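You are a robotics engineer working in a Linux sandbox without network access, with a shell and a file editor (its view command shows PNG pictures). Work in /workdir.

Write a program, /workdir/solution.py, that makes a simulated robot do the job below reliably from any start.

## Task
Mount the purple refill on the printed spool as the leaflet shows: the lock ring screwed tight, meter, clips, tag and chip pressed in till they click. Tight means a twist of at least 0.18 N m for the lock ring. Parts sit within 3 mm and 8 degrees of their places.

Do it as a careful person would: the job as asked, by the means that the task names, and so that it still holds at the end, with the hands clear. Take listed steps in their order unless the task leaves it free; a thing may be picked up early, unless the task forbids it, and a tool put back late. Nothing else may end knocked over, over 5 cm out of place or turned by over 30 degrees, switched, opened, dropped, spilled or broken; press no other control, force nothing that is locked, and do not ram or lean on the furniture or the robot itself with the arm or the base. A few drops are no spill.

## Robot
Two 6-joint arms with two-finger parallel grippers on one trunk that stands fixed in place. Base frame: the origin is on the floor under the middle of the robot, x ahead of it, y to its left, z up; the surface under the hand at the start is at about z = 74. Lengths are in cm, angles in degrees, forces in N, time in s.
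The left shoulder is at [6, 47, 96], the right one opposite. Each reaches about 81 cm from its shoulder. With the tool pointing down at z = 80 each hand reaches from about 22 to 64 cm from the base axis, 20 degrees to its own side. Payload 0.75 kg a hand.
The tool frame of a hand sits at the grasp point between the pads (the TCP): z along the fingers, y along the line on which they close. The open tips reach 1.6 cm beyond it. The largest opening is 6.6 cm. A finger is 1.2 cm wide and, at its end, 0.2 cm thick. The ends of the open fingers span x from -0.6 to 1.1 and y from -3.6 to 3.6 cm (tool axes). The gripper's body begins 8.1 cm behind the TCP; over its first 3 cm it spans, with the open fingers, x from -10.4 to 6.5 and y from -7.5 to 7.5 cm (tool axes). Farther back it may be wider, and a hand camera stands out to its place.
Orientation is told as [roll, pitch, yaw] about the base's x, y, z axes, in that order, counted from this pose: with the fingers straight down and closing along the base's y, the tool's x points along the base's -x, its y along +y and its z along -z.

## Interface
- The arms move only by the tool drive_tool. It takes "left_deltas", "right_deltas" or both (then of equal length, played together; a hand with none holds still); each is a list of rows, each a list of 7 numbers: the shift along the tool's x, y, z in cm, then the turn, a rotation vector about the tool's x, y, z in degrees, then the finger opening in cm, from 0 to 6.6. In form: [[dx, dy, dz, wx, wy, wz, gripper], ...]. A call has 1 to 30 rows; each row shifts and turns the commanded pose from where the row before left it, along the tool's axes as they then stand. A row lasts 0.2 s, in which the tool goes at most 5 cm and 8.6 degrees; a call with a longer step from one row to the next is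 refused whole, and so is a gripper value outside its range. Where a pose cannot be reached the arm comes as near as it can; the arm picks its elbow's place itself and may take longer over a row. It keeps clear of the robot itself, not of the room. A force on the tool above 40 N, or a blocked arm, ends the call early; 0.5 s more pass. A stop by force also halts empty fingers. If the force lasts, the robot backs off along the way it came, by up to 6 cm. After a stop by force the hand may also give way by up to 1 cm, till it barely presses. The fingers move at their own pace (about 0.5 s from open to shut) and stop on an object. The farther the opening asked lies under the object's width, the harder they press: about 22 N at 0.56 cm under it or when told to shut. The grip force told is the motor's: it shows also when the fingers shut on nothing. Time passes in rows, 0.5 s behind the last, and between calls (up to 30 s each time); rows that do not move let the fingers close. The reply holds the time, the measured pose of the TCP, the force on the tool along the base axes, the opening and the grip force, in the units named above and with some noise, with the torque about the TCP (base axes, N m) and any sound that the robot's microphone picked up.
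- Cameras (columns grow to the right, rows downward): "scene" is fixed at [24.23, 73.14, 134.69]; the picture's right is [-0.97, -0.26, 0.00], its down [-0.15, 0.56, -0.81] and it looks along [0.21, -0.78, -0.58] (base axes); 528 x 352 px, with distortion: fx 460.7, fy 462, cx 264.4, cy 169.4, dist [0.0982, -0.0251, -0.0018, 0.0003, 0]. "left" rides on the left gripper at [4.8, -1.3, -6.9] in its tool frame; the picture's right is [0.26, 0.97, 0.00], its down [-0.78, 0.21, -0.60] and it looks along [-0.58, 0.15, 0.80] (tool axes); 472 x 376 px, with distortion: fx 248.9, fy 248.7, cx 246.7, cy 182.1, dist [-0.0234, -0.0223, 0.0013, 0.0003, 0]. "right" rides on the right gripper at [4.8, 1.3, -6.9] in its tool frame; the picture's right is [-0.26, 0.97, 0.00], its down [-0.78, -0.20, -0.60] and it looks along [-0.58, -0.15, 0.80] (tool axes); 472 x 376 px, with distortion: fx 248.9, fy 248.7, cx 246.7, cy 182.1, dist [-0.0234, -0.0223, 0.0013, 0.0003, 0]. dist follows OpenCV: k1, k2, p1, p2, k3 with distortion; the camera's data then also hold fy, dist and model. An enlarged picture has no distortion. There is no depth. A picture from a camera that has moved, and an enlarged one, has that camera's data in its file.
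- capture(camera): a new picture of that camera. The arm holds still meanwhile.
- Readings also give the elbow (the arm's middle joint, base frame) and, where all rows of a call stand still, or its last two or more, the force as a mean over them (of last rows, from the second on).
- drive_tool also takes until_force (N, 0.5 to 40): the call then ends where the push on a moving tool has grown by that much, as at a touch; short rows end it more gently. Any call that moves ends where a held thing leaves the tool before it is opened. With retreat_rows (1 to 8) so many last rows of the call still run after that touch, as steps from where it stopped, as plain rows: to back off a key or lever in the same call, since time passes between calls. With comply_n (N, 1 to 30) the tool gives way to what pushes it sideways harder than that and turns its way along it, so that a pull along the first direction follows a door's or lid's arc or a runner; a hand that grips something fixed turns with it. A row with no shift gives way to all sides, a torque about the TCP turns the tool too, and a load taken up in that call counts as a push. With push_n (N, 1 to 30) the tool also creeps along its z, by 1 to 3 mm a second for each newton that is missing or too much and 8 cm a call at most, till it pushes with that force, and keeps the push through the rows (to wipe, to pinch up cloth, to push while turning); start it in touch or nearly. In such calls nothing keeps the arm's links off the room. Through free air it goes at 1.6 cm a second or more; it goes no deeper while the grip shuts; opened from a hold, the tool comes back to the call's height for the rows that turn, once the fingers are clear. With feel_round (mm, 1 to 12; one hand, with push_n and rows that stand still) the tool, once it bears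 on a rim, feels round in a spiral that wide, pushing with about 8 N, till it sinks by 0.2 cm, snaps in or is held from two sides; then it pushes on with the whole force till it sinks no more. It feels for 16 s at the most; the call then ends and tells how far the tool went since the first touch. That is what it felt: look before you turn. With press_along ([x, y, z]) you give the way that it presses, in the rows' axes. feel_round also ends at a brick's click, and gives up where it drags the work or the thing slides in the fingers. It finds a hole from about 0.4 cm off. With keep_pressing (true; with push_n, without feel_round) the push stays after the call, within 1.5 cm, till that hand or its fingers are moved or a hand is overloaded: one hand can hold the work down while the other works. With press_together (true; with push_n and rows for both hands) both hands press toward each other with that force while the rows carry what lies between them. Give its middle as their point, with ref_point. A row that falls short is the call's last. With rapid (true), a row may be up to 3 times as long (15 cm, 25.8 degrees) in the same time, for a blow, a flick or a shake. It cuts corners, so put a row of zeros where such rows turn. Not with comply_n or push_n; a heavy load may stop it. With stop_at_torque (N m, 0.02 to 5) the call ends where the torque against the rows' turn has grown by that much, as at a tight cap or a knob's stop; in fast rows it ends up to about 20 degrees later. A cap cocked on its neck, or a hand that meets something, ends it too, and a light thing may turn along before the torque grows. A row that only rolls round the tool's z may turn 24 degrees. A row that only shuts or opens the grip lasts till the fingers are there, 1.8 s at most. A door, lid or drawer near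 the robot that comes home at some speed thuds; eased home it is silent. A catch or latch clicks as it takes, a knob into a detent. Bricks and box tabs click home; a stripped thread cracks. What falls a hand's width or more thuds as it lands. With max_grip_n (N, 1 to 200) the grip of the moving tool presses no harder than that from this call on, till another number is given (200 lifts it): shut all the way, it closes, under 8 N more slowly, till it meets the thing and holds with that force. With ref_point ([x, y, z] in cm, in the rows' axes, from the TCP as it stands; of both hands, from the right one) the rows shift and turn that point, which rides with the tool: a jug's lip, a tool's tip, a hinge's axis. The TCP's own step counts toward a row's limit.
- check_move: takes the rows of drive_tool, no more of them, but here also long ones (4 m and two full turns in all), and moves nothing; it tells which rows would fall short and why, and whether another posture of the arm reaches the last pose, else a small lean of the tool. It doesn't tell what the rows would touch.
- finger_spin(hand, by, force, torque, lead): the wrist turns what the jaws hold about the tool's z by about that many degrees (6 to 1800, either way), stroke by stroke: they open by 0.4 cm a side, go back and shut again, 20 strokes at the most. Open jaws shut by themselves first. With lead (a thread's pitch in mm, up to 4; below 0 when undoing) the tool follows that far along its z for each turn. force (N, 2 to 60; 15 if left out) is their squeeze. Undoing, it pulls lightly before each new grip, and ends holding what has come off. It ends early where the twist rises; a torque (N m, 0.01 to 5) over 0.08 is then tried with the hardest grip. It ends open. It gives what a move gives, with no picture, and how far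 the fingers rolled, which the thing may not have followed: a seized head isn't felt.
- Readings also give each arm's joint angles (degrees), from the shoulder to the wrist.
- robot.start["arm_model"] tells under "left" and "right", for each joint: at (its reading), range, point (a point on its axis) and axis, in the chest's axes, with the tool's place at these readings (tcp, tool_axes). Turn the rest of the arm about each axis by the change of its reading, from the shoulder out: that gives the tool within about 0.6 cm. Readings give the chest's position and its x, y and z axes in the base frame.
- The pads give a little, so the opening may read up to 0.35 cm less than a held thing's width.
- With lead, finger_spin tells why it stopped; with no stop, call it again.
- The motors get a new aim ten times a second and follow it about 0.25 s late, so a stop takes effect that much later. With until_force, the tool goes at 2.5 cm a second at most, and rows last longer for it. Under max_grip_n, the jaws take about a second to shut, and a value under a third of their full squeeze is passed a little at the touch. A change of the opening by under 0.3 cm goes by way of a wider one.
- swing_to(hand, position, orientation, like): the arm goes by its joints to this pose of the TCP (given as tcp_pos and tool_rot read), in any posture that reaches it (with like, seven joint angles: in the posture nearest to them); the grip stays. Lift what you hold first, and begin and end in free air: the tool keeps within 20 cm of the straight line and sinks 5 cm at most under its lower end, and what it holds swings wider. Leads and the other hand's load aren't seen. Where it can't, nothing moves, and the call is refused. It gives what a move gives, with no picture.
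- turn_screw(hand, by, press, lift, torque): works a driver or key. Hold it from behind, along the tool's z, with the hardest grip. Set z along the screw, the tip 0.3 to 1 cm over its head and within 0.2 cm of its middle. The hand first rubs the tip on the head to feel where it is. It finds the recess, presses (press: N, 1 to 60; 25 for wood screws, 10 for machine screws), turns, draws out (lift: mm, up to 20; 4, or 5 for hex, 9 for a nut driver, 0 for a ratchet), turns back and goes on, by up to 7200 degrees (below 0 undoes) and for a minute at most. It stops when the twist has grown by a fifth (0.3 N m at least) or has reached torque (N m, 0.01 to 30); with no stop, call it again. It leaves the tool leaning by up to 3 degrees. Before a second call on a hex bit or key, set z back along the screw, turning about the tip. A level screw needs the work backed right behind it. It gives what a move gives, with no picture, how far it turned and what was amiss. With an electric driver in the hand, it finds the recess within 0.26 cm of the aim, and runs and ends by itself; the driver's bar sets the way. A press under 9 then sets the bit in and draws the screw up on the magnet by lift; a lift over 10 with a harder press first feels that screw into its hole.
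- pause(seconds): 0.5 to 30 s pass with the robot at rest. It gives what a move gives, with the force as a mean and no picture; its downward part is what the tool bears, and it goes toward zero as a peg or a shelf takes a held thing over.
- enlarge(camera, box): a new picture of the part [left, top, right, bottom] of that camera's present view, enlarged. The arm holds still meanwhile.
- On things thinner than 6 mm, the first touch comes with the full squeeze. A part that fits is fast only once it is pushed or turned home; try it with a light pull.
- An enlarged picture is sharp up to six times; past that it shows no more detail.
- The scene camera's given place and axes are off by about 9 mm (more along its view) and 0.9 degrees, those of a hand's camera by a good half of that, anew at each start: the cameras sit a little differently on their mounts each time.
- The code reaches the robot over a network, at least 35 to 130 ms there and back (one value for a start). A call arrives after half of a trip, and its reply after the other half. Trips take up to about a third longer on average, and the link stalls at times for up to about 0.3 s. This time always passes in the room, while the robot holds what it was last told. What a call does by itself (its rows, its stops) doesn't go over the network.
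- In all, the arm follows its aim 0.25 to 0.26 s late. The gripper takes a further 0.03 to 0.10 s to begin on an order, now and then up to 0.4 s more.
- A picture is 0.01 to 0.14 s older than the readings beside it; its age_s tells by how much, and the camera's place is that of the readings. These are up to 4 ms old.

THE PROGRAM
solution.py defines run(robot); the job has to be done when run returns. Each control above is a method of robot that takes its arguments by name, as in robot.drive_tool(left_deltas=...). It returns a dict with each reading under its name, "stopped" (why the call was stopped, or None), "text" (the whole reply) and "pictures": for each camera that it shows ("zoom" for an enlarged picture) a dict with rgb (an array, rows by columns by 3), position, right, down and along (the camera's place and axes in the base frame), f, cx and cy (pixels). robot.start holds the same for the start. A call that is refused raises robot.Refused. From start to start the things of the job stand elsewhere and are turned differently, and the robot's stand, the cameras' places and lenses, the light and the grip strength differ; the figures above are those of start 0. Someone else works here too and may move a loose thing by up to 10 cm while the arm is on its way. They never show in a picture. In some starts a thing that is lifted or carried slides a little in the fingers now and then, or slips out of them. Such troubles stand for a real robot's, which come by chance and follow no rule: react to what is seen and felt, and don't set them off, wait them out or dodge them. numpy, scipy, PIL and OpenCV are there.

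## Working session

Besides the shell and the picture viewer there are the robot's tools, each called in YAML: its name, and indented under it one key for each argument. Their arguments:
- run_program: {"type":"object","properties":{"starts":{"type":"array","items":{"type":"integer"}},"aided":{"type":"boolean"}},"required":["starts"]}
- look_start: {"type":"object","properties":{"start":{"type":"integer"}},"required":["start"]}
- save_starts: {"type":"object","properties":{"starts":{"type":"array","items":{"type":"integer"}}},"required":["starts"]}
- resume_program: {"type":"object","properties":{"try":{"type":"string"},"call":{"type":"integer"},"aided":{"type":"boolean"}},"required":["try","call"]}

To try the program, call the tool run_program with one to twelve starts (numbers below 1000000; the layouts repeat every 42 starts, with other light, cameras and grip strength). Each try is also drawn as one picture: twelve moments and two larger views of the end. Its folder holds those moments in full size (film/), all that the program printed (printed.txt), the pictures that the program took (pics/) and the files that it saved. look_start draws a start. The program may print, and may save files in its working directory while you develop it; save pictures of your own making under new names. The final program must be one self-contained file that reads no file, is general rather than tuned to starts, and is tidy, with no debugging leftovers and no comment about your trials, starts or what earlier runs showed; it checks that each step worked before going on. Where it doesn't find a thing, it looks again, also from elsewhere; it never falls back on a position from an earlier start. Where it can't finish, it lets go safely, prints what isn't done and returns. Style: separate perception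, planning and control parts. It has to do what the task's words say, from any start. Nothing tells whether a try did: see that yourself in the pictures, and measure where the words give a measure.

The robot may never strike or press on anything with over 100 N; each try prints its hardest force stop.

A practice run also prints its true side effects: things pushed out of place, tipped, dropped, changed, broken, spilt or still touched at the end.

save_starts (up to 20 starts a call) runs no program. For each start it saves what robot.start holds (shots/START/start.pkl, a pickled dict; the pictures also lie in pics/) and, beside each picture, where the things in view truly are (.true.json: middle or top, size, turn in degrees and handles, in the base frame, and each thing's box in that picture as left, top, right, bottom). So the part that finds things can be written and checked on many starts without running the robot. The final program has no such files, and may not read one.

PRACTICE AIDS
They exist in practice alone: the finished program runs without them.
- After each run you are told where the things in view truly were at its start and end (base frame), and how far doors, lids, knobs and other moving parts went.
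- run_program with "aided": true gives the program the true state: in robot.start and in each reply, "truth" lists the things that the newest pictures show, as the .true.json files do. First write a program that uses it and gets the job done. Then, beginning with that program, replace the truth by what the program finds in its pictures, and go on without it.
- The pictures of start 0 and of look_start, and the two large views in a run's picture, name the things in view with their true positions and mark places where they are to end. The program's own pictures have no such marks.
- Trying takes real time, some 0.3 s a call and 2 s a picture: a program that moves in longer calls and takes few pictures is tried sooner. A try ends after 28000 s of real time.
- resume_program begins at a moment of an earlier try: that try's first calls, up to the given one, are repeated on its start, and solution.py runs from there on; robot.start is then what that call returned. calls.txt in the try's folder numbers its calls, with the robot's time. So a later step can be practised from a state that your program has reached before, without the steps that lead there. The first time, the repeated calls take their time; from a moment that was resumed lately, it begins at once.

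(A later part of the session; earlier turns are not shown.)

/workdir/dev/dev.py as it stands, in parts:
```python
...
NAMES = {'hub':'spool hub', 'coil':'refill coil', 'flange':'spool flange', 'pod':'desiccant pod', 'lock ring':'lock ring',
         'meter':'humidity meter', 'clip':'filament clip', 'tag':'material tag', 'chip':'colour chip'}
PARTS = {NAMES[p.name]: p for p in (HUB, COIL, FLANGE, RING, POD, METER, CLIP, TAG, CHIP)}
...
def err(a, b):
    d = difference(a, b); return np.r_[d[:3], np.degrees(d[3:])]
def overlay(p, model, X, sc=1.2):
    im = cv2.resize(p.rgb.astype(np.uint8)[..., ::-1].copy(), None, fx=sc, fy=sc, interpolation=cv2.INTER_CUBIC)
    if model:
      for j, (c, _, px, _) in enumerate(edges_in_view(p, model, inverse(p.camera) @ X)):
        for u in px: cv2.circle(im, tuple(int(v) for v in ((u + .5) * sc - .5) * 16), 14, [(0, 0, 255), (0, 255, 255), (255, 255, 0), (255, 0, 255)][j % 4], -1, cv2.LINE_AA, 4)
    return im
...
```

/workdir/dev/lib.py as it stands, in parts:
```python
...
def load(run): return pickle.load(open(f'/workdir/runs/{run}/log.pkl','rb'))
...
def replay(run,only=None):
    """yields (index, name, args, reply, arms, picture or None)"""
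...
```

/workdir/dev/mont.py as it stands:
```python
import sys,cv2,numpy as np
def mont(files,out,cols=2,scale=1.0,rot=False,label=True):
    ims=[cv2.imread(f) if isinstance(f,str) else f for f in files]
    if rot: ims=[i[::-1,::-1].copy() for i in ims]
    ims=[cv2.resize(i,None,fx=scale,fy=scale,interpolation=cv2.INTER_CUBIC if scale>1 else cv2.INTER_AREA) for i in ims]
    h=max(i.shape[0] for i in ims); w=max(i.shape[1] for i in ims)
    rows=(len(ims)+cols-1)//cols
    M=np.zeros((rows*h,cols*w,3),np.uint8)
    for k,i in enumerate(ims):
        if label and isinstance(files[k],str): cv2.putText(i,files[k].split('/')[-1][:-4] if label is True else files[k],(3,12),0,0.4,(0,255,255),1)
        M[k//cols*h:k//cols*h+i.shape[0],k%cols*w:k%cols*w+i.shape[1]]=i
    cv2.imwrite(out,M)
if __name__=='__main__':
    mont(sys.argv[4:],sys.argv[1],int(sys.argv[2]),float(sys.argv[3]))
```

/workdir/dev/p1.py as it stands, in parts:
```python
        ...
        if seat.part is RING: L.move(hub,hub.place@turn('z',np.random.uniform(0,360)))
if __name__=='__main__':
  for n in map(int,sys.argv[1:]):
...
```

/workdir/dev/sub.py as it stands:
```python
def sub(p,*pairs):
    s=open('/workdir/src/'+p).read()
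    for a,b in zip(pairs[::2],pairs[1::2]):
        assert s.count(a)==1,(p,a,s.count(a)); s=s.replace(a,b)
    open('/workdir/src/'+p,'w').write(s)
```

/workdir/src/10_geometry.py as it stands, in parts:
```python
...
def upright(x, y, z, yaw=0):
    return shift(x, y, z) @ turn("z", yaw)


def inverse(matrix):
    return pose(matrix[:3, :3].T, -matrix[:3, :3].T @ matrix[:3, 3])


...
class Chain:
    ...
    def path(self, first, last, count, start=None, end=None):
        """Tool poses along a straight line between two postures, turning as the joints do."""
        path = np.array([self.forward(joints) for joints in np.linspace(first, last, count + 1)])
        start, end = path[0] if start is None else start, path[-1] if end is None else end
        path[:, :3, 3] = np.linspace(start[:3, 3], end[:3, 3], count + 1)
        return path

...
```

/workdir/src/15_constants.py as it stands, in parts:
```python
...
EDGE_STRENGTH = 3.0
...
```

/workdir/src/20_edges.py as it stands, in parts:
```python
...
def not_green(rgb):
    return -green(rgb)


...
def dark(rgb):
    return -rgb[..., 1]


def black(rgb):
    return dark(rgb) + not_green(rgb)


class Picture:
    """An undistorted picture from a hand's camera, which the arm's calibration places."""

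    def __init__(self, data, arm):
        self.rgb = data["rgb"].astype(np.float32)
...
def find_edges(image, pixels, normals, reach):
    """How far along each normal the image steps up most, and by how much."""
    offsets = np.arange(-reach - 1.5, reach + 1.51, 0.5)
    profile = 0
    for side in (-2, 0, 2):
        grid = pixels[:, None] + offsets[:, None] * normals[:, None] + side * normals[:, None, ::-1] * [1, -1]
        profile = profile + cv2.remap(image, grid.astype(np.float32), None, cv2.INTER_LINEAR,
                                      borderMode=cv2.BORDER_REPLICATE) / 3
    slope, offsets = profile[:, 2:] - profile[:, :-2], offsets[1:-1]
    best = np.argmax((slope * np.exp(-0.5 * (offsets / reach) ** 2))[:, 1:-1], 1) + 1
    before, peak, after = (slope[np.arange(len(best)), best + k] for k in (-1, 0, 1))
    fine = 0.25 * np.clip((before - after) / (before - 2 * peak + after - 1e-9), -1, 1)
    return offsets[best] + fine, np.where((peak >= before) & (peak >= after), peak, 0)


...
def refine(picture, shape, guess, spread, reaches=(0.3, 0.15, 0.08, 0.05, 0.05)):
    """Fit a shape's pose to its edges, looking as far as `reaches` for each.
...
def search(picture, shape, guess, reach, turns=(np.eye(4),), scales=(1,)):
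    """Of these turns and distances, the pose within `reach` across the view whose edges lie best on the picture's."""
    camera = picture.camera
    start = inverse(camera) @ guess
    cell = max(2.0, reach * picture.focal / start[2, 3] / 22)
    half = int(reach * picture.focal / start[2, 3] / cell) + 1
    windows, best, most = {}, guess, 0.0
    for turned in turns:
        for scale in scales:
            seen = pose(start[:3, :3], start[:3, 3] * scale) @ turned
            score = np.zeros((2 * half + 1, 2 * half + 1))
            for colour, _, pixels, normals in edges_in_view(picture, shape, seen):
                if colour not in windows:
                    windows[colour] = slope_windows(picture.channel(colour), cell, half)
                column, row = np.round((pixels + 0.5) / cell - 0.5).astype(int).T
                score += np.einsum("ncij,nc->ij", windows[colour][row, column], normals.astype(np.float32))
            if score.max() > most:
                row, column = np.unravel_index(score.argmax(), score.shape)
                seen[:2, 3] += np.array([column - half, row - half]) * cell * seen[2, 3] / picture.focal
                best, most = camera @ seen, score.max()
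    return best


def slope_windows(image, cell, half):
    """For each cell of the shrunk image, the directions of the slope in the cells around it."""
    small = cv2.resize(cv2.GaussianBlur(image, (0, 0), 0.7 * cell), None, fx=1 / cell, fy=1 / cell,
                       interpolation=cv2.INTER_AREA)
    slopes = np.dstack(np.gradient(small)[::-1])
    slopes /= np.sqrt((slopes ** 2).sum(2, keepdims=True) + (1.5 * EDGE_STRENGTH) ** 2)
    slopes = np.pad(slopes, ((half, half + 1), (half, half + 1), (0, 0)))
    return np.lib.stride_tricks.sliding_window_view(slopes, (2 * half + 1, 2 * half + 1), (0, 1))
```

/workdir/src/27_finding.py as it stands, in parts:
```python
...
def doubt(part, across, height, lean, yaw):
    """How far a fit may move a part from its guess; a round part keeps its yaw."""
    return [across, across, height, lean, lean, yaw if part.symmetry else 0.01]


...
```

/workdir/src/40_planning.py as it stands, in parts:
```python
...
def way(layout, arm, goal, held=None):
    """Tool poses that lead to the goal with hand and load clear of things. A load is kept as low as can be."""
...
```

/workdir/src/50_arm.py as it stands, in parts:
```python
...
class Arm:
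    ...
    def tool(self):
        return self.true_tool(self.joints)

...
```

```bash
cd /workdir; ls runs/024_start15/o | awk '$0>"0419" && $0<"0480"'; python dev/mont.py /tmp/m.jpg 3 0.9 runs/024_start15/o/{0420,0430,0433,0461,0463,0477}_check_hold_clip.jpg; for s in 9 1; do echo == $s; grep -v "joints allow" runs/024_start$s/notes.txt | awk '/STEP the meter/{f=1} f' | grep -v identify | cut -c1-150 | grep -E "STEP|check_hold|lower|lean|PRINT|take|push|check_seat|!!" | head -70; done
```

```text
0420_check_hold_clip.jpg
0422_check_hold_clip.jpg
0428_locate_flange.jpg
0430_check_hold_clip.jpg
0431_follow_flange.jpg
0433_check_hold_clip.jpg
0434_follow_flange.jpg
0449_locate_flange.jpg
0450_check_seat_clip.jpg
0456_locate_clip.jpg
0458_locate_clip.jpg
0461_check_hold_clip.jpg
0463_check_hold_clip.jpg
0469_locate_flange.jpg
0473_check_hold_clip.jpg
0474_follow_flange.jpg
0477_check_hold_clip.jpg
0478_follow_flange.jpg
== 9
#361 STEP the meter t=410
#363 take meter left final=True w=4.5 from (29.67 43.17 76.78 y-39.7 l0.0) to (48.46 20.10 83.04 y-6.3 l0.1) t=410
#375   check_hold meter s0.99 c0.86 (29.63 43.31 74.04 y-9.6 l0.2) [-0.02  0.02 -0.    0.17 -0.24 -0.02] T[0.13 0.01 0.04 y0 tilt1]
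#377   check_hold meter s1.00 c0.86 (29.63 43.35 76.03 y-9.7 l0.6) [ 0.    0.01  0.    0.29 -0.18  0.02] T[0.13 0.04 0.03 y0 tilt1]
#385   check_hold meter s0.91 c0.86 (48.04 20.15 82.31 y21.9 l0.8) [-0.    0.   -0.    0.05  0.08 -0.01] T[0.14 0.14 0.11 y-0 tilt1]
#391   check_hold meter s0.93 c0.86 (48.36 20.14 82.65 y23.8 l0.3) [-0.    0.    0.    0.04  0.   -0.01] T[0.16 0.14 0.05 y-0 tilt0]
#400   lower [0.85 0.28 0.  ] -> 0.07 [ 0.09 -0.02  0.17  0.04  0.22] F[-3.7  2.3  2.3]
#401   lean 6 J6 24 Tz 0.02 z 83.08 F[ 0.6  0.8 12. ]
#408   check_seat meter s0.85 c1.00 (48.36 20.10 80.37 y23.6 l0.3) [ 0.03  0.04  0.03 -0.03  0.31 -0.07] T[0.16 0.10 0.07 y1 tilt0]
#408 PRINT Done: the meter.
#408 STEP the clip t=451
#410 take clip left final=True w=1.2 from (32.98 8.62 76.13 y-15.8 l0.0) to (42.64 17.35 81.18 y-66.4 l0.1) t=451
#421   check_hold clip s0.85 c0.31 (32.87 8.67 73.98 y74.4 l0.1) [-0.06  0.02 -0.03 -0.02 -0.05  0.22] T[0.27 0.07 -0.02 y0 tilt0]
#423   check_hold clip s0.75 c0.31 (32.82 8.79 75.61 y74.4 l0.7) [-0.01  0.   -0.    0.04  0.25  0.08] T[0.33 0.08 0.01 y0 tilt1]
#431   check_hold clip s0.75 c0.31 (42.62 17.54 81.05 y22.8 l0.7) [ 0.   -0.   -0.   -0.2  -0.18 -0.18] T[0.21 0.14 0.05 y-0 tilt1]
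#434   check_hold clip s0.80 c0.31 (42.58 17.46 81.20 y23.6 l0.4) [ 0.   -0.    0.   -0.03 -0.02 -0.  ] T[0.18 0.06 0.00 y1 tilt0]
#443   lower [0.53 0.18 0.  ] -> 0.01 [ 0.06  0.01 -0.03 -0.16  0.05] F[-0.8  0.6  8. ]
#449   check_seat clip s0.89 c0.96 (42.55 17.55 79.16 y23.4 l0.3) [ 0.03  0.02  0.06  0.1   0.21 -0.09] T[0.25 0.15 0.16 y0 tilt0]
#449 PRINT Done: the clip.
#449 STEP the clip t=486
#451 take clip left final=True w=1.2 from (34.31 32.73 76.13 y0.0 l0.0) to (54.14 22.37 81.19 y-66.5 l0.0) t=486
#463   check_hold clip s0.81 c0.33 (34.09 32.82 74.03 y-89.9 l0.0) [-0.15  0.   -0.02 -0.    0.1   0.25] T[0.19 0.12 0.03 y0 tilt0]
#465   check_hold clip s0.91 c0.34 (34.26 32.72 75.95 y-89.9 l0.4) [-0.01 -0.    0.01  0.15  0.3   0.04] T[0.16 0.13 0.05 y0 tilt0]
#472   check_hold clip s0.57 c0.33 (54.04 22.57 81.40 y-157.3 l0.1) [ 0.   -0.   -0.   -0.17 -0.04  0.04] T[0.14 0.17 0.20 y1 tilt0]
#472   check_hold clip s0.71 c0.38 (54.02 22.58 81.65 y-157.2 l19.9) [ 0.02  0.04 -0.01 -0.19  0.17  0.04] T[0.04 0.39 0.45 y1 tilt0]
#476   check_hold clip s0.64 c0.34 (54.10 22.56 80.79 y-156.0 l0.2) [-0.    0.    0.    0.13  0.05  0.04] T[0.20 0.16 0.09 y-0 tilt0]
#484   lower [0.53 0.18 0.  ] -> 0.10 [ 0.05  0.03  0.02 -0.23  0.29] F[ 0.2 -0.8  1.9]
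#485   lean 6 J6 -40 Tz 0.02 z 81.08 F[-1.9  1.6  8.6]
#492   check_seat clip s0.00 c0.00 (54.04 22.58 79.10 y-156.4 l0.0) [0. 0. 0. 0. 0. 0.] T[0.14 0.18 -0.00 y-0 tilt0]
#492 PRINT Done: the clip.
#492 STEP the tag t=523
#494 take tag left final=True w=2.6 from (38.03 21.12 76.23 y-92.2 l0.0) to (46.52 24.06 81.33 y-66.4 l0.0) t=523
#507   check_hold tag s1.00 c0.34 (38.31 21.33 74.06 y-1.9 l0.0) [ 0.    0.05 -0.02 -0.02  0.    0.17] T[0.21 0.13 0.06 y0 tilt0]
#509   check_hold tag s0.64 c0.34 (38.28 21.40 75.73 y-1.9 l0.1) [-0.   -0.    0.   -0.03 -0.06  0.09] T[0.18 0.10 0.03 y0 tilt0]
#519   check_hold tag s0.45 c0.34 (47.31 24.39 81.32 y23.0 l0.3) [ 0.   -0.    0.    0.01 -0.03 -0.05] T[0.21 0.19 0.12 y-0 tilt0]
#519   check_hold tag s0.75 c0.44 (47.20 24.87 80.12 y23.1 l20.1) [ 0.02 -0.04 -0.14  4.47  1.65 -0.16] T[0.18 0.48 -1.08 y0 tilt0]
#524   check_hold tag s0.66 c0.45 (47.17 24.37 80.10 y23.1 l0.9) [ 0.   -0.   -0.01  0.6   0.24  0.07] T[0.28 0.06 -1.00 y0 tilt20]
#528   lower [0.4  0.13 0.  ] -> 0.89 [ 0.11  0.02  0.07 -0.47 -0.09] F[ 1.2  0.3 -1.2]
#529   lean 6 J6 -61 Tz 0.01 z 83.02 F[-1.1 -0.4  0.9]
#530   lean 11 J6 -61 Tz 0.03 z 82.38 F[-1.2  0.1  0.4]
#531   lean 16 J6 -61 Tz 0.06 z 81.83 F[0.5 0.9 0.7]
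#532   lean 22 J6 -61 Tz 0.00 z 81.21 F[0.7 0.6 1.1]
#535 push_home 
#541   lean 8 J6 -60 Tz 0.06 z 81.87 F[ 2.2 -1.1 11.6]
#547   check_seat tag s0.85 c0.96 (47.12 24.27 79.24 y24.4 l0.2) [-0.05 -0.03  0.09 -0.08  0.16  1.43] T[0.12 0.07 0.14 y0 tilt0]
#547 PRINT Done: the tag.
#547 STEP the chip t=579
#549 take chip left final=True w=1.4 from (25.37 13.69 76.23 y24.6 l0.0) to (50.83 15.68 81.35 y-67.0 l0.0) t=579
#559   check_hold chip s0.94 c0.28 (25.24 13.59 73.97 y24.5 l0.0) [-0.05 -0.02 -0.04  0.01 -0.02  0.01] T[0.24 0.09 -0.03 y1 tilt0]
#561   check_hold chip s0.83 c0.28 (25.23 13.51 75.78 y24.7 l0.4) [ 0.01  0.01 -0.01  0.09 -0.34  0.07] T[0.23 0.11 -0.12 y1 tilt0]
#571   check_hold chip s0.33 c0.28 (51.07 15.95 81.92 y-67.2 l0.7) [-0.01 -0.   -0.   -0.08  0.04  0.18] T[0.26 0.15 0.02 y1 tilt1]
#571   check_hold chip s0.61 c0.36 (51.09 15.85 81.85 y-67.6 l21.1) [ 0.1  -0.01  0.01 -1.02  0.07 -0.12] T[0.20 0.25 -0.05 y0 tilt1]
#577   check_hold chip s0.57 c0.39 (50.82 15.88 79.78 y-66.9 l5.7) [ 0.01  0.   -0.   -0.01 -0.31 -0.05] T[0.17 0.31 0.18 y0 tilt17]
#577   check_hold chip s0.52 c0.39 (50.92 15.56 80.18 y-67.5 l24.7) [ 0.    0.03  0.02 -0.02 -0.06  0.12] T[0.20 0.18 0.58 y-0 tilt17]
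#584   lower [0.4  0.13 0.  ] -> 0.25 [-1.49  0.8  -0.27 -0.05  0.24] F[-5.2  3.8  8. ]
#585   lean 6 J6 -30 Tz 0.01 z 81.39 F[-0.4  1.2 15.5]
#586   lean 11 J6 -31 Tz -0.05 z 81.33 F[-4.2  3.9 21.7]
#587   lean 16 J6 -31 Tz 0.04 z 81.21 F[ 4.1 -1.8 25.8]
#588   lean 22 J6 -31 Tz 0.02 z 81.08 F[ 2.1  0.3 32. ]
#591 push_home 
#599   lean 8 J6 -31 Tz -0.01 z 81.88 F[-1.9  3.1 10.8]
#600   lean 14 J6 -31 Tz 0.00 z 81.82 F[ 5.4 -3.2 16.5]
#601   lean 20 J6 -31 Tz -0.02 z 81.77 F[ 1.5  1.8 20.4]
#602   lean 27 J6 -30 Tz 0.00 z 81.71 F[ 5.7 -2.8 29.7]
#604 PRINT Trouble with the chip: the chip does not go on.
#700 PRINT Trouble with the chip: found no flange, chip.
#797 PRINT Trouble with the chip: found no flange, chip.
#892 PRINT Trouble with the chip: found no flange, chip.
#991 PRINT Trouble with the chip: found no flange, chip.
#1086 PRINT Trouble with the chip: found no flange, chip.
== 1
#534 STEP the meter t=539
#536 take meter left final=True w=4.5 from (30.57 20.18 76.76 y14.9 l0.0) to (41.85 16.50 83.12 y-76.8 l0.1) t=539
#549   check_hold meter s0.93 c0.87 (30.36 20.23 73.99 y45.0 l0.1) [-0.   -0.01  0.02 -0.08  0.03  0.14] T[0.36 0.23 -0.01 y1 tilt0]
#551   check_hold meter s0.93 c0.88 (30.22 20.31 75.84 y44.9 l0.4) [-0.   -0.   -0.   -0.13  0.02  0.06] T[0.32 0.21 -0.06 y1 tilt0]
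#557   check_hold meter s0.83 c0.88 (41.72 16.80 82.98 y-44.9 l1.3) [-0.01  0.02  0.02  0.19  0.14 -0.  ] T[0.23 0.31 0.08 y1 tilt2]
#563   check_hold meter s0.81 c0.88 (41.75 16.75 82.35 y-46.9 l0.6) [-0.01  0.    0.01 -0.05  0.23 -0.06] T[0.26 0.25 0.05 y1 tilt1]
#571   lower [0.85 0.28 0.  ] -> 0.04 [ 0.08 -0.03 -0.06 -0.34  0.02] F[ 1.6 -0.6  9.4]
#577   check_seat meter s0.87 c1.00 (41.87 16.65 80.33 y-46.7 l0.3) [ 0.03 -0.02  0.03  0.25  0.36 -0.08] T[0.37 0.25 0.03 y0 tilt0]
#577 PRINT Done: the meter.
#577 STEP the clip t=576
#579 take clip left final=True w=1.2 from (37.16 5.14 76.11 y-59.7 l0.0) to (37.65 21.38 81.12 y43.4 l0.1) t=576
#591   check_hold clip s0.75 c0.31 (36.92 5.27 73.92 y30.2 l0.1) [ 0.   -0.01 -0.01 -0.03 -0.02  0.02] T[0.42 0.27 -0.08 y0 tilt0]
#593   check_hold clip s0.50 c0.31 (37.00 5.21 75.49 y30.3 l0.2) [-0.    0.   -0.    0.06  0.09  0.16] T[0.40 0.21 -0.11 y0 tilt0]
#593   check_hold clip s0.62 c0.45 (36.90 5.21 75.81 y30.4 l21.2) [ 0.01  0.01  0.01 -0.91 -0.43  0.22] T[0.19 0.42 0.21 y0 tilt0]
#602   check_hold clip s0.85 c0.31 (37.65 21.35 81.07 y133.8 l0.2) [-0.   -0.   -0.    0.06 -0.06  0.03] T[0.35 0.35 -0.03 y1 tilt0]
#608   check_hold clip s0.85 c0.31 (37.74 21.34 80.65 y132.6 l0.4) [-0.   -0.    0.   -0.02  0.15 -0.17] T[0.33 0.34 -0.05 y1 tilt0]
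#616   lower [0.53 0.18 0.  ] -> -0.02 [ 0.02  0.01 -0.05 -0.16  0.1 ] F[ 0.6 -0.5  2.2]
#622   check_seat clip s0.75 c0.81 (37.59 21.20 79.10 y133.4 l0.2) [ 0.03 -0.03  0.06  0.08  0.02  0.19] T[0.29 0.20 0.10 y0 tilt0]
#622 PRINT Done: the clip.
#622 STEP the clip t=614
#624 take clip left final=True w=2.0 from (27.64 8.03 76.11 y-22.9 l0.0) to (46.30 11.91 81.15 y-46.8 l0.1) t=614
#636   check_hold clip s0.58 c0.30 (27.40 8.28 73.96 y-23.2 l0.0) [-0.01  0.    0.04 -0.01 -0.04 -0.09] T[0.40 0.28 -0.04 y1 tilt0]
#636   check_hold clip s0.53 c0.53 (27.23 8.18 72.90 y-23.2 l1.7) [ 0.06 -0.02 -0.06  0.62  1.54 -0.08] T[0.25 0.17 -1.10 y1 tilt0]
#638   check_hold clip s0.42 c0.30 (27.42 8.36 75.57 y-23.3 l0.2) [ 0.   -0.    0.01 -0.05 -0.11 -0.02] T[0.42 0.26 -0.03 y1 tilt1]
#638   check_hold clip s0.53 c0.53 (27.24 8.31 74.55 y-23.2 l1.7) [ 0.06 -0.02 -0.06  0.45  1.48  0.05] T[0.26 0.20 -1.05 y1 tilt1]
#645   check_hold clip s0.42 c0.30 (46.05 11.89 81.40 y-46.8 l0.3) [-0.    0.    0.01 -0.21 -0.24  0.  ] T[0.35 0.29 0.00 y1 tilt0]
#645   check_hold clip s0.50 c0.53 (45.87 11.90 80.36 y-47.0 l1.9) [ 0.04 -0.05 -0.08  1.39  1.26 -0.16] T[0.18 0.29 -1.04 y1 tilt0]
#651   check_hold clip s0.79 c0.30 (46.14 12.02 80.28 y-46.9 l0.4) [-0.    0.   -0.    0.1  -0.05 -0.27] T[0.33 0.32 -0.02 y0 tilt0]
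#656   lower [0.53 0.18 0.  ] -> 0.44 [ 0.26 -0.1  -0.53 -0.54 -0.04] F[-1.5  0.7  7.9]
#657   lean 6 J6 -4 Tz 0.04 z 80.95 F[ 3.2 -1.8 12.4]
#664   check_seat clip s0.71 c0.22 (46.18 12.21 78.99 y-46.6 l0.2) [-0.03  0.03 -0.06 -0.1  -0.03 -0.44] T[0.28 0.52 -0.01 y0 tilt0]
#664 PRINT Done: the clip.
#664 STEP the tag t=649
#666 take tag left final=True w=2.6 from (33.67 -11.18 76.35 y-73.1 l18.0) to (44.99 19.74 81.41 y43.9 l18.0) t=649
#676   check_hold tag s0.88 c0.39 (33.64 -11.50 73.95 y16.8 l0.1) [-0.01  0.03  0.04 -0.09 -0.02  0.16] T[0.54 0.21 -0.05 y1 tilt0]
#678   check_hold tag s0.80 c0.39 (33.57 -11.48 75.35 y16.5 l0.3) [ 0.   -0.    0.   -0.08 -0.06 -0.11] T[0.48 0.22 -0.05 y0 tilt0]
#687   check_hold tag s0.88 c0.39 (45.35 19.74 81.55 y134.6 l0.4) [-0.   -0.   -0.   -0.01 -0.1   0.07] T[0.35 0.35 0.05 y1 tilt1]
#690   check_hold tag s0.88 c0.39 (45.40 19.78 80.62 y133.6 l0.1) [ 0.    0.    0.    0.02 -0.07  0.02] T[0.40 0.38 0.02 y1 tilt1]
#695   lower [0.4  0.13 0.  ] -> 0.09 [-0.   -0.02  0.14  0.   -0.12] F[-0.4 -0.2  2.8]
#696   lean 6 J6 98 Tz -0.04 z 81.27 F[ 0.3  1.1 12.8]
#703   check_seat tag s0.86 c0.88 (45.22 19.79 79.10 y134.3 l0.4) [-0.04  0.03 -0.    0.5   0.15  0.41] T[0.22 0.29 0.10 y0 tilt0]
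#703 PRINT Done: the tag.
#703 STEP the chip t=686
#705 take chip left final=True w=1.4 from (39.06 26.89 76.25 y-30.2 l0.0) to (38.80 13.55 81.30 y43.9 l0.1) t=686
#718   check_hold chip s1.00 c0.25 (38.88 26.96 74.01 y59.6 l0.1) [-0.03  0.02 -0.02 -0.02 -0.04 -0.07] T[0.28 0.26 0.01 y1 tilt0]
#720   check_hold chip s0.25 c0.25 (39.07 26.92 75.90 y60.0 l0.5) [ 0.01  0.   -0.01 -0.18 -0.08  0.12] T[0.26 0.22 -0.10 y1 tilt0]
#720   check_hold chip s0.42 c0.33 (39.07 26.80 75.85 y60.0 l20.3) [-0.02 -0.06 -0.    0.12 -0.03  0.32] T[0.09 0.20 -0.15 y1 tilt0]
#729   check_hold chip s0.48 c0.48 (38.69 13.32 81.78 y134.3 l0.7) [ 0.    0.    0.01  0.06  0.19 -0.03] T[0.29 0.12 0.08 y0 tilt21]
#729   check_hold chip s0.59 c0.50 (38.73 13.31 82.20 y134.4 l0.7) [ 0.04 -0.04  0.08  1.36 -0.4   0.12] T[0.32 0.10 0.50 y0 tilt21]
#732   check_hold chip s0.42 c0.48 (38.65 13.46 80.70 y134.0 l0.3) [-0.    0.    0.    0.02  0.03 -0.09] T[0.35 0.16 0.10 y1 tilt20]
#732   check_hold chip s0.65 c0.31 (38.88 13.75 80.78 y133.9 l19.9) [ 0.01 -0.07  0.02  0.28  0.18 -0.05] T[0.44 0.31 0.18 y1 tilt20]
#738   lower [0.4  0.13 0.  ] -> 0.89 [-0.05 -0.43  0.24 -0.61  0.02] F[-8.2  1.9 20.1]
#739   lean 6 J6 56 Tz 0.11 z 81.62 F[-7.3 -3.  31.3]
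#740   lean 11 J6 56 Tz 0.09 z 81.61 F[-1.1  0.8  2.2]
#740 PRINT Trouble with the chip: stopped in row 5 (left hand): the force on the tool passed its limit at 44 N (the readings are from after the stop);
#744   check_hold chip s0.65 c0.31 (33.92 24.07 75.81 y131.4 l0.4) [-0.01  0.02  0.   -0.13 -0.1   0.06] T[0.32 0.27 0.31 y0 tilt40]
#814 PRINT Trouble with the chip: found no flange.
#879 PRINT Trouble with the chip: found no flange.
#942 PRINT Trouble with the chip: found no flange.
#992 PRINT Trouble with the chip: found no flange.
#1056 PRINT Trouble with the chip: found no flange.
#1056 STEP clearing the hands t=993
#1057 PRINT Not done: the chip.
```

View /tmp/m.jpg

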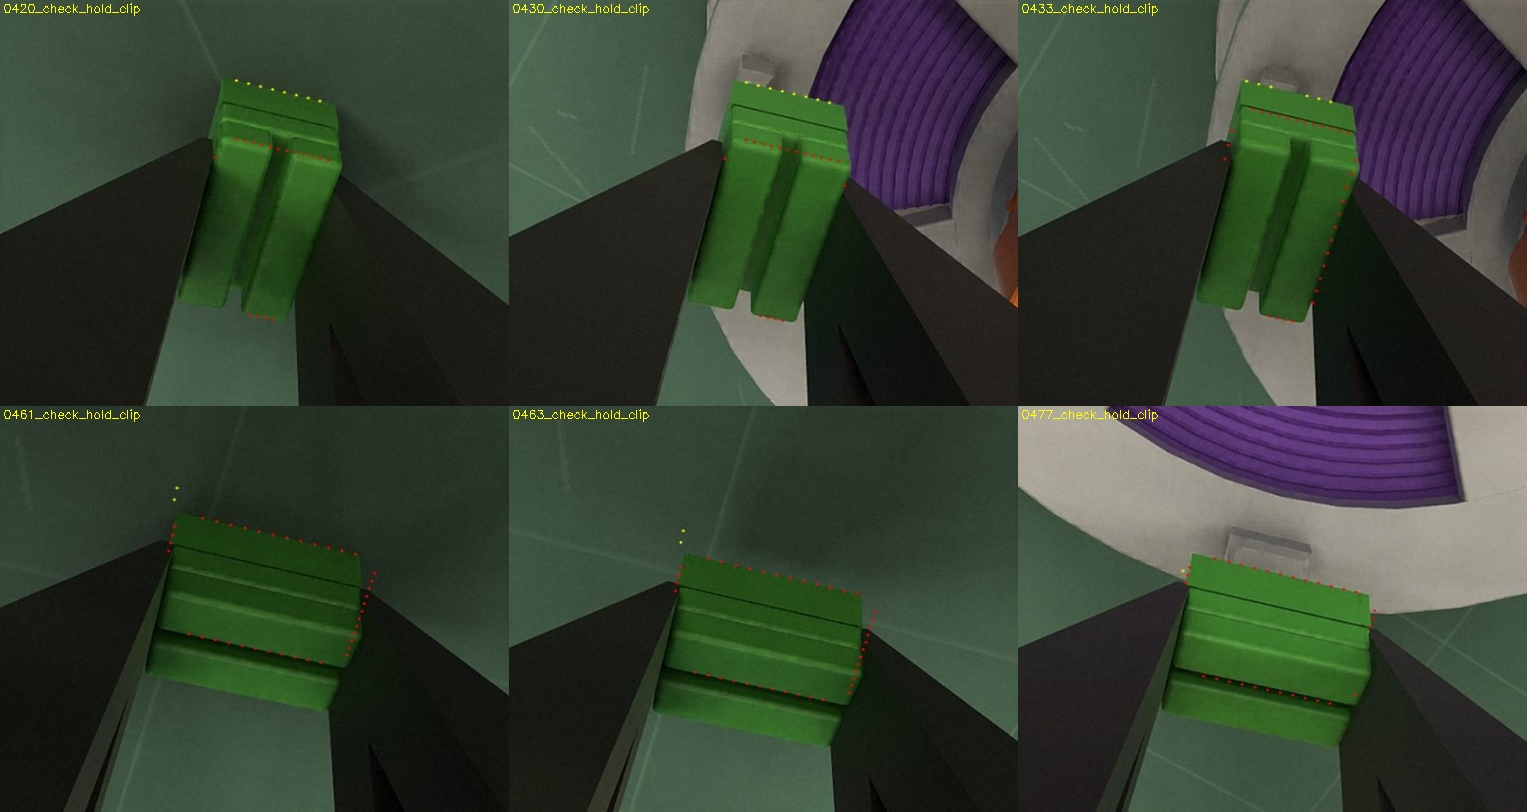

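```bash
cd /workdir; cat dev/lib.py; python - <<'E'
import sys; sys.path.insert(0,'dev')
import pickle, cv2, numpy as np
ims=[]
for run,calls in (('024_start9',(507,509,519,524,559,561,571,577)),('024_start1',(676,678,687,690,718,720,729,732))):
    log=pickle.load(open(f'runs/{run}/log.pkl','rb'))
    for c in calls:
        p=log[c][2]['pictures']['zoom']; im=cv2.imdecode(p['rgb'],1)[...,::-1].copy()
        im=np.clip(im.astype(float)*1.3,0,255).astype(np.uint8)
        im=im[30:350,60:440].copy(); cv2.putText(im,str(c),(3,14),0,.5,(0,255,255),1); ims.append(im)
cv2.imwrite('/tmp/m.jpg',np.vstack([np.hstack(ims[i:i+4]) for i in range(0,16,4)]))
E
```

```text
import glob,sys
exec(''.join(open(f).read() for f in sorted(glob.glob('/workdir/src/*.py')))+open('/workdir/dev/dev.py').read())
from mont import mont
def load(run): return pickle.load(open(f'/workdir/runs/{run}/log.pkl','rb'))
class Fake:
    def __init__(s,start): s.start=start
def replay(run,only=None):
    """yields (index, name, args, reply, arms, picture or None)"""
    L=load(run); rb=Fake(L[0][2]); arms={h:Arm(rb,h) for h in HANDS}; last=L[0][2]
    for i,(n,k,r) in enumerate(L):
        p=None
        if 'left_tcp_pos' in r: last=r
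        if only is not None and i not in only: continue
        for a in arms.values(): a.read(last)
        if 'corrections' in r:
            for a,c in zip(arms.values(),r['corrections']): a.correct(c)
        if n=='enlarge':
            d=dict(r['pictures']['zoom'])
            if d['rgb'].ndim<3: d['rgb']=cv2.imdecode(d['rgb'],1)
            p=Picture(d,arms.get(k['camera']))
        yield i,n,k,r,arms,p
```

View /tmp/m.jpg

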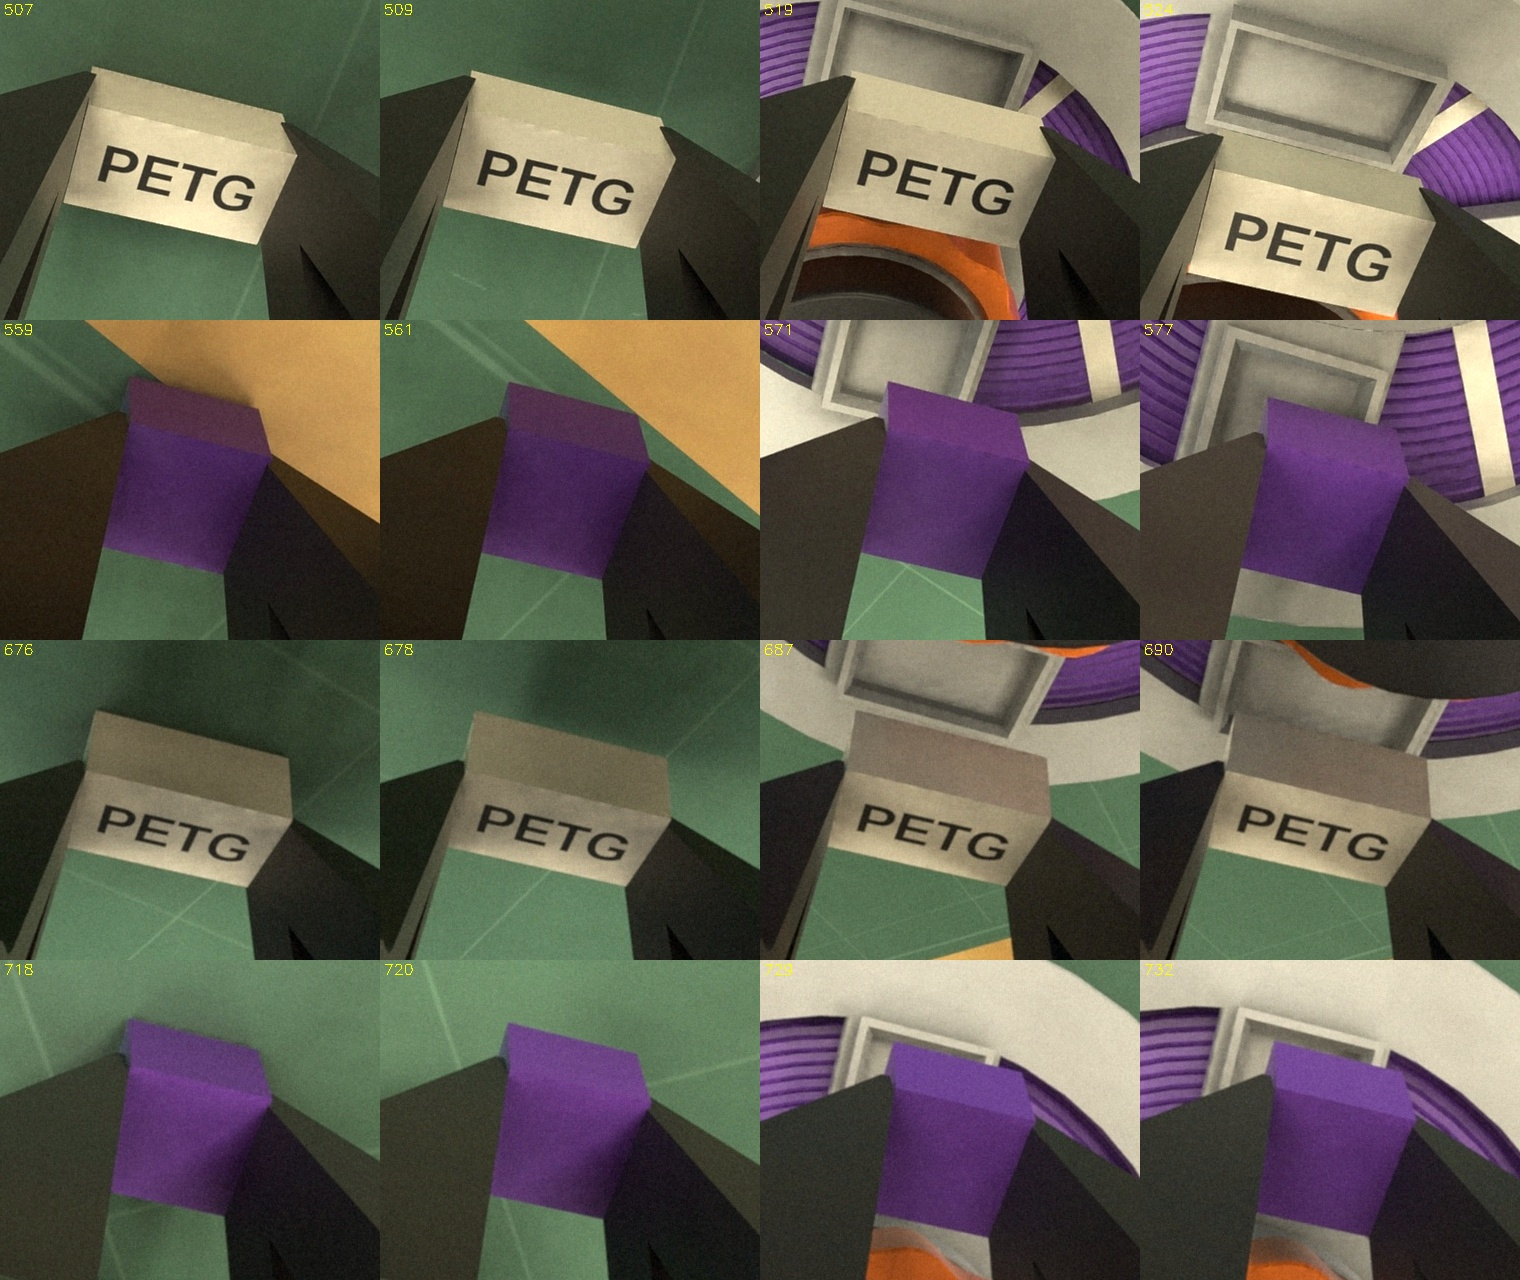

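```bash
cd /workdir; cat dev/sub.py; cat > /tmp/ed.py <<'E'
import sys; sys.path.insert(0,'/workdir/dev')
from sub import sub
sub('20_edges.py',
'''def black(rgb):
    return dark(rgb) + not_green(rgb)
''','''def black(rgb):
    return dark(rgb) + not_green(rgb)


def any_colour(rgb):
    """All three channels at once: an edge in them may step either way."""
    return rgb
''',
'''    slope, offsets = profile[:, 2:] - profile[:, :-2], offsets[1:-1]
''','''    slope, offsets = profile[:, 2:] - profile[:, :-2], offsets[1:-1]
    if image.ndim == 3:
        slope = np.linalg.norm(slope, axis=2)
''',
'''                score += np.einsum("ncij,nc->ij", windows[colour][row, column], normals.astype(np.float32))
''','''                directions = (normals @ [1, -1j]) ** (2 if colour is any_colour else 1)
                score += np.tensordot(directions.astype(np.complex64), windows[colour][row, column], 1).real
''',
'''    """For each cell of the shrunk image, the directions of the slope in the cells around it."""
''','''    """For each cell of the shrunk image, the slopes around it as complex numbers; squared if they may go either way."""
''',
'''    slopes = np.dstack(np.gradient(small)[::-1])
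    slopes /= np.sqrt((slopes ** 2).sum(2, keepdims=True) + (1.5 * EDGE_STRENGTH) ** 2)
    slopes = np.pad(slopes, ((half, half + 1), (half, half + 1), (0, 0)))
    return np.lib.stride_tricks.sliding_window_view(slopes, (2 * half + 1, 2 * half + 1), (0, 1))
''','''    slopes, weak = np.gradient(small, axis=1) + 1j * np.gradient(small, axis=0), 1.5 * EDGE_STRENGTH
    if image.ndim == 3:
        slopes = (slopes ** 2).sum(2) / ((np.abs(slopes) ** 2).sum(2) + weak ** 2)
    else:
        slopes /= np.hypot(np.abs(slopes), weak)
    slopes = np.pad(slopes.astype(np.complex64), (half, half + 1))
    return np.lib.stride_tricks.sliding_window_view(slopes, (2 * half + 1, 2 * half + 1))
''')
E
python /tmp/ed.py
cat > dev/h1.py <<'E'
from lib import *
import re
from dataclasses import replace
def holds(run):
    """(call, part, picture, guess from first hold, first?)"""
    rows=[]; first=False
    for l in open(f'/workdir/runs/{run}/notes.txt'):
        if ' grab ' in l: first=True
        m=re.match(r'#(\d+)\s+check_hold (.+?) s(\S+) c(\S+) \((\S+) (\S+) (\S+) y(\S+) l(\S+)\)',l)
        if m and (not rows or rows[-1][0]!=int(m[1])):
            rows.append((int(m[1]),PARTS[NAMES[m[2]]],upright(*map(float,m.group(5,6,7,8))),first,float(m[3]))); first=False
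    d={r[0]:r for r in rows}
    for i,n,k,r,arms,p in replay(run,only=set(d)):
        _,part,X,first,s=d[i]
        if first: hold=inverse(p.arm.tool)@X
        yield i,part,p,p.arm.tool@hold,first,s
def unsigned(part): return replace(part,edges=lambda eye:[(any_colour,e) for _,e in part.edges(eye)])
if __name__=='__main__':
  for run in sys.argv[1:]:
    out={}
    for i,part,p,X,first,s in holds(run):
        f=refine(p,unsigned(part),X,doubt(part,.1,.1,2,2),(0.1,0.05,0.05))
        g=refine(p,part,X,doubt(part,.1,.1,2,2),(0.1,0.05,0.05))
        e=err(f.place,X)
        out.setdefault(part.name,[]).append('%s%d:%.2f/%.2f(%.2f %.1f)'%('*'*first,i,f.support,g.support,np.linalg.norm(e[:3]),np.linalg.norm(e[3:])))
    print(run)
    for k,v in out.items(): print(' ',k,' '.join(v[:12]))
E
cd dev; python h1.py 024_start15 024_start9 024_start1
```

```text
def sub(p,*pairs):
    s=open('/workdir/src/'+p).read()
    for a,b in zip(pairs[::2],pairs[1::2]):
        assert s.count(a)==1,(p,a,s.count(a)); s=s.replace(a,b)
    open('/workdir/src/'+p,'w').write(s)
024_start15
  coil *102:0.73/0.51(0.03 0.5) 104:0.73/0.53(0.03 0.6) 114:0.71/0.54(0.02 0.3) 120:0.77/0.61(0.02 0.4)
  flange *147:0.83/0.81(0.01 0.2) 149:0.81/0.77(0.01 0.2) 159:0.79/0.78(0.02 0.2) 164:0.81/0.82(0.01 0.2)
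  lock ring *191:0.83/0.65(0.01 0.4) 193:0.84/0.65(0.01 0.5) 201:0.83/0.64(0.00 0.4) 207:0.81/0.57(0.00 0.4)
  pod *335:0.89/0.88(0.01 0.5) 337:0.86/0.84(0.01 0.5) 345:0.86/0.84(0.01 0.5) 349:0.88/0.86(0.01 0.5)
  meter *379:1.00/0.99(0.00 0.4) 381:1.00/1.00(0.00 0.5) 388:1.00/0.96(0.01 0.5) 394:1.00/0.98(0.01 0.5)
  clip *420:0.92/0.73(0.01 0.3) 422:0.96/0.38(0.01 0.2) 430:0.81/0.50(0.01 0.1) 433:0.81/0.54(0.02 0.1) *461:1.00/0.46(0.01 0.2) 463:0.92/0.42(0.01 0.2) 473:0.83/0.46(0.03 2.1) 477:0.88/0.50(0.01 0.4)
024_start9
  coil *96:0.57/0.37(0.03 0.4) 98:0.59/0.41(0.02 0.2) 107:0.60/0.45(0.05 0.6) 110:0.57/0.46(0.03 0.5)
  flange *139:0.81/0.78(0.01 0.1) 141:0.75/0.73(0.01 0.1) 149:0.76/0.71(0.01 0.1) 155:0.79/0.70(0.01 0.1)
  lock ring *184:0.82/0.71(0.01 0.2) 186:0.79/0.73(0.01 0.4) 193:0.77/0.61(0.00 0.2) 197:0.75/0.59(0.00 0.3)
  pod *329:0.84/0.77(0.01 0.2) 331:0.89/0.77(0.01 0.3) 339:0.88/0.80(0.01 0.2) 343:0.95/0.83(0.01 0.2)
  meter *375:0.98/1.00(0.01 0.5) 377:0.99/1.00(0.01 0.5) 385:0.98/0.94(0.02 0.5) 391:0.98/0.91(0.02 0.5)
  clip *421:0.85/0.70(0.00 0.1) 423:0.85/0.75(0.00 0.2) 431:0.85/0.35(0.01 0.5) 434:0.90/0.40(0.00 0.2) *463:0.86/0.76(0.01 0.3) 465:0.95/0.67(0.01 0.4) 472:0.86/0.43(0.01 0.5) 476:0.64/0.48(0.01 0.5)
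  tag *507:1.00/0.95(0.00 0.0) 509:0.77/0.64(0.00 0.1) 519:0.95/0.45(0.00 0.0) 524:0.95/1.00(0.00 0.1)
  chip *559:0.89/0.89(0.01 0.1) 561:0.67/0.33(0.01 0.3) 571:0.78/0.22(0.01 0.3) 577:0.50/0.28(0.04 0.2)
024_start1
  chip *181:0.69/0.20(0.01 0.2) 183:0.64/0.14(0.00 0.3) 187:0.94/0.21(0.03 0.1) *718:0.81/0.44(0.01 0.2) 720:0.50/0.25(0.01 0.3) 729:1.00/0.25(0.01 0.2) 732:0.94/0.25(0.01 0.2) 744:1.00/0.19(0.01 0.2)
  hub *205:0.67/0.66(0.00 0.2) 207:0.62/0.65(0.01 0.1) 211:0.66/0.65(0.02 0.2)
  coil *231:0.52/0.32(0.02 0.3) 233:0.54/0.39(0.02 0.3) 240:0.50/0.28(0.04 0.3) 246:0.50/0.36(0.03 0.3)
  flange *273:0.70/0.70(0.00 0.0) 275:0.66/0.67(0.00 0.2) 279:0.74/0.73(0.01 0.1) *302:0.74/0.74(0.01 0.1) 304:0.64/0.65(0.00 0.1) 314:0.74/0.73(0.01 0.1) 319:0.74/0.76(0.01 0.1)
  lock ring *347:0.80/0.71(0.00 0.3) 349:0.79/0.63(0.00 0.2) 356:0.74/0.53(0.01 0.1) 363:0.70/0.51(0.01 0.1)
  pod *502:0.87/0.92(0.01 0.1) 504:0.87/0.89(0.01 0.1) 510:0.92/0.92(0.01 0.1) 515:0.90/0.92(0.01 0.1)
  meter *549:0.87/0.88(0.00 0.2) 551:0.93/0.94(0.00 0.3) 557:0.85/0.82(0.02 0.3) 563:0.91/0.85(0.01 0.3)
  clip *591:0.90/0.35(0.00 0.2) 593:0.80/0.35(0.01 0.4) 602:0.90/0.45(0.01 0.4) 608:0.75/0.70(0.01 0.5) *636:0.84/0.32(0.01 0.5) 638:0.89/0.37(0.01 0.6) 645:0.89/0.37(0.02 0.8) 651:0.89/0.42(0.02 1.0)
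  tag *676:0.88/0.84(0.00 0.3) 678:0.96/0.88(0.00 0.2) 687:0.96/0.88(0.02 0.3) 690:0.92/0.88(0.01 0.4)
```

```bash
cd /workdir/dev; cat > h2.py <<'E'
from h1 import *
ims=[]
for run,calls in (('024_start9',(96,577)),('024_start1',(231,720,205,275))):
    for i,part,p,X,first,s in holds(run):
        if i in calls:
            f=refine(p,unsigned(part),X,doubt(part,.1,.1,2,2),(0.1,0.05,0.05))
            ims.append(overlay(p,part,f.place,1.4))
cv2.imwrite('/tmp/m.jpg',np.vstack([np.hstack(ims[i:i+3]) for i in (0,3)]))
E
python h2.py
```

```text
(no output)
```

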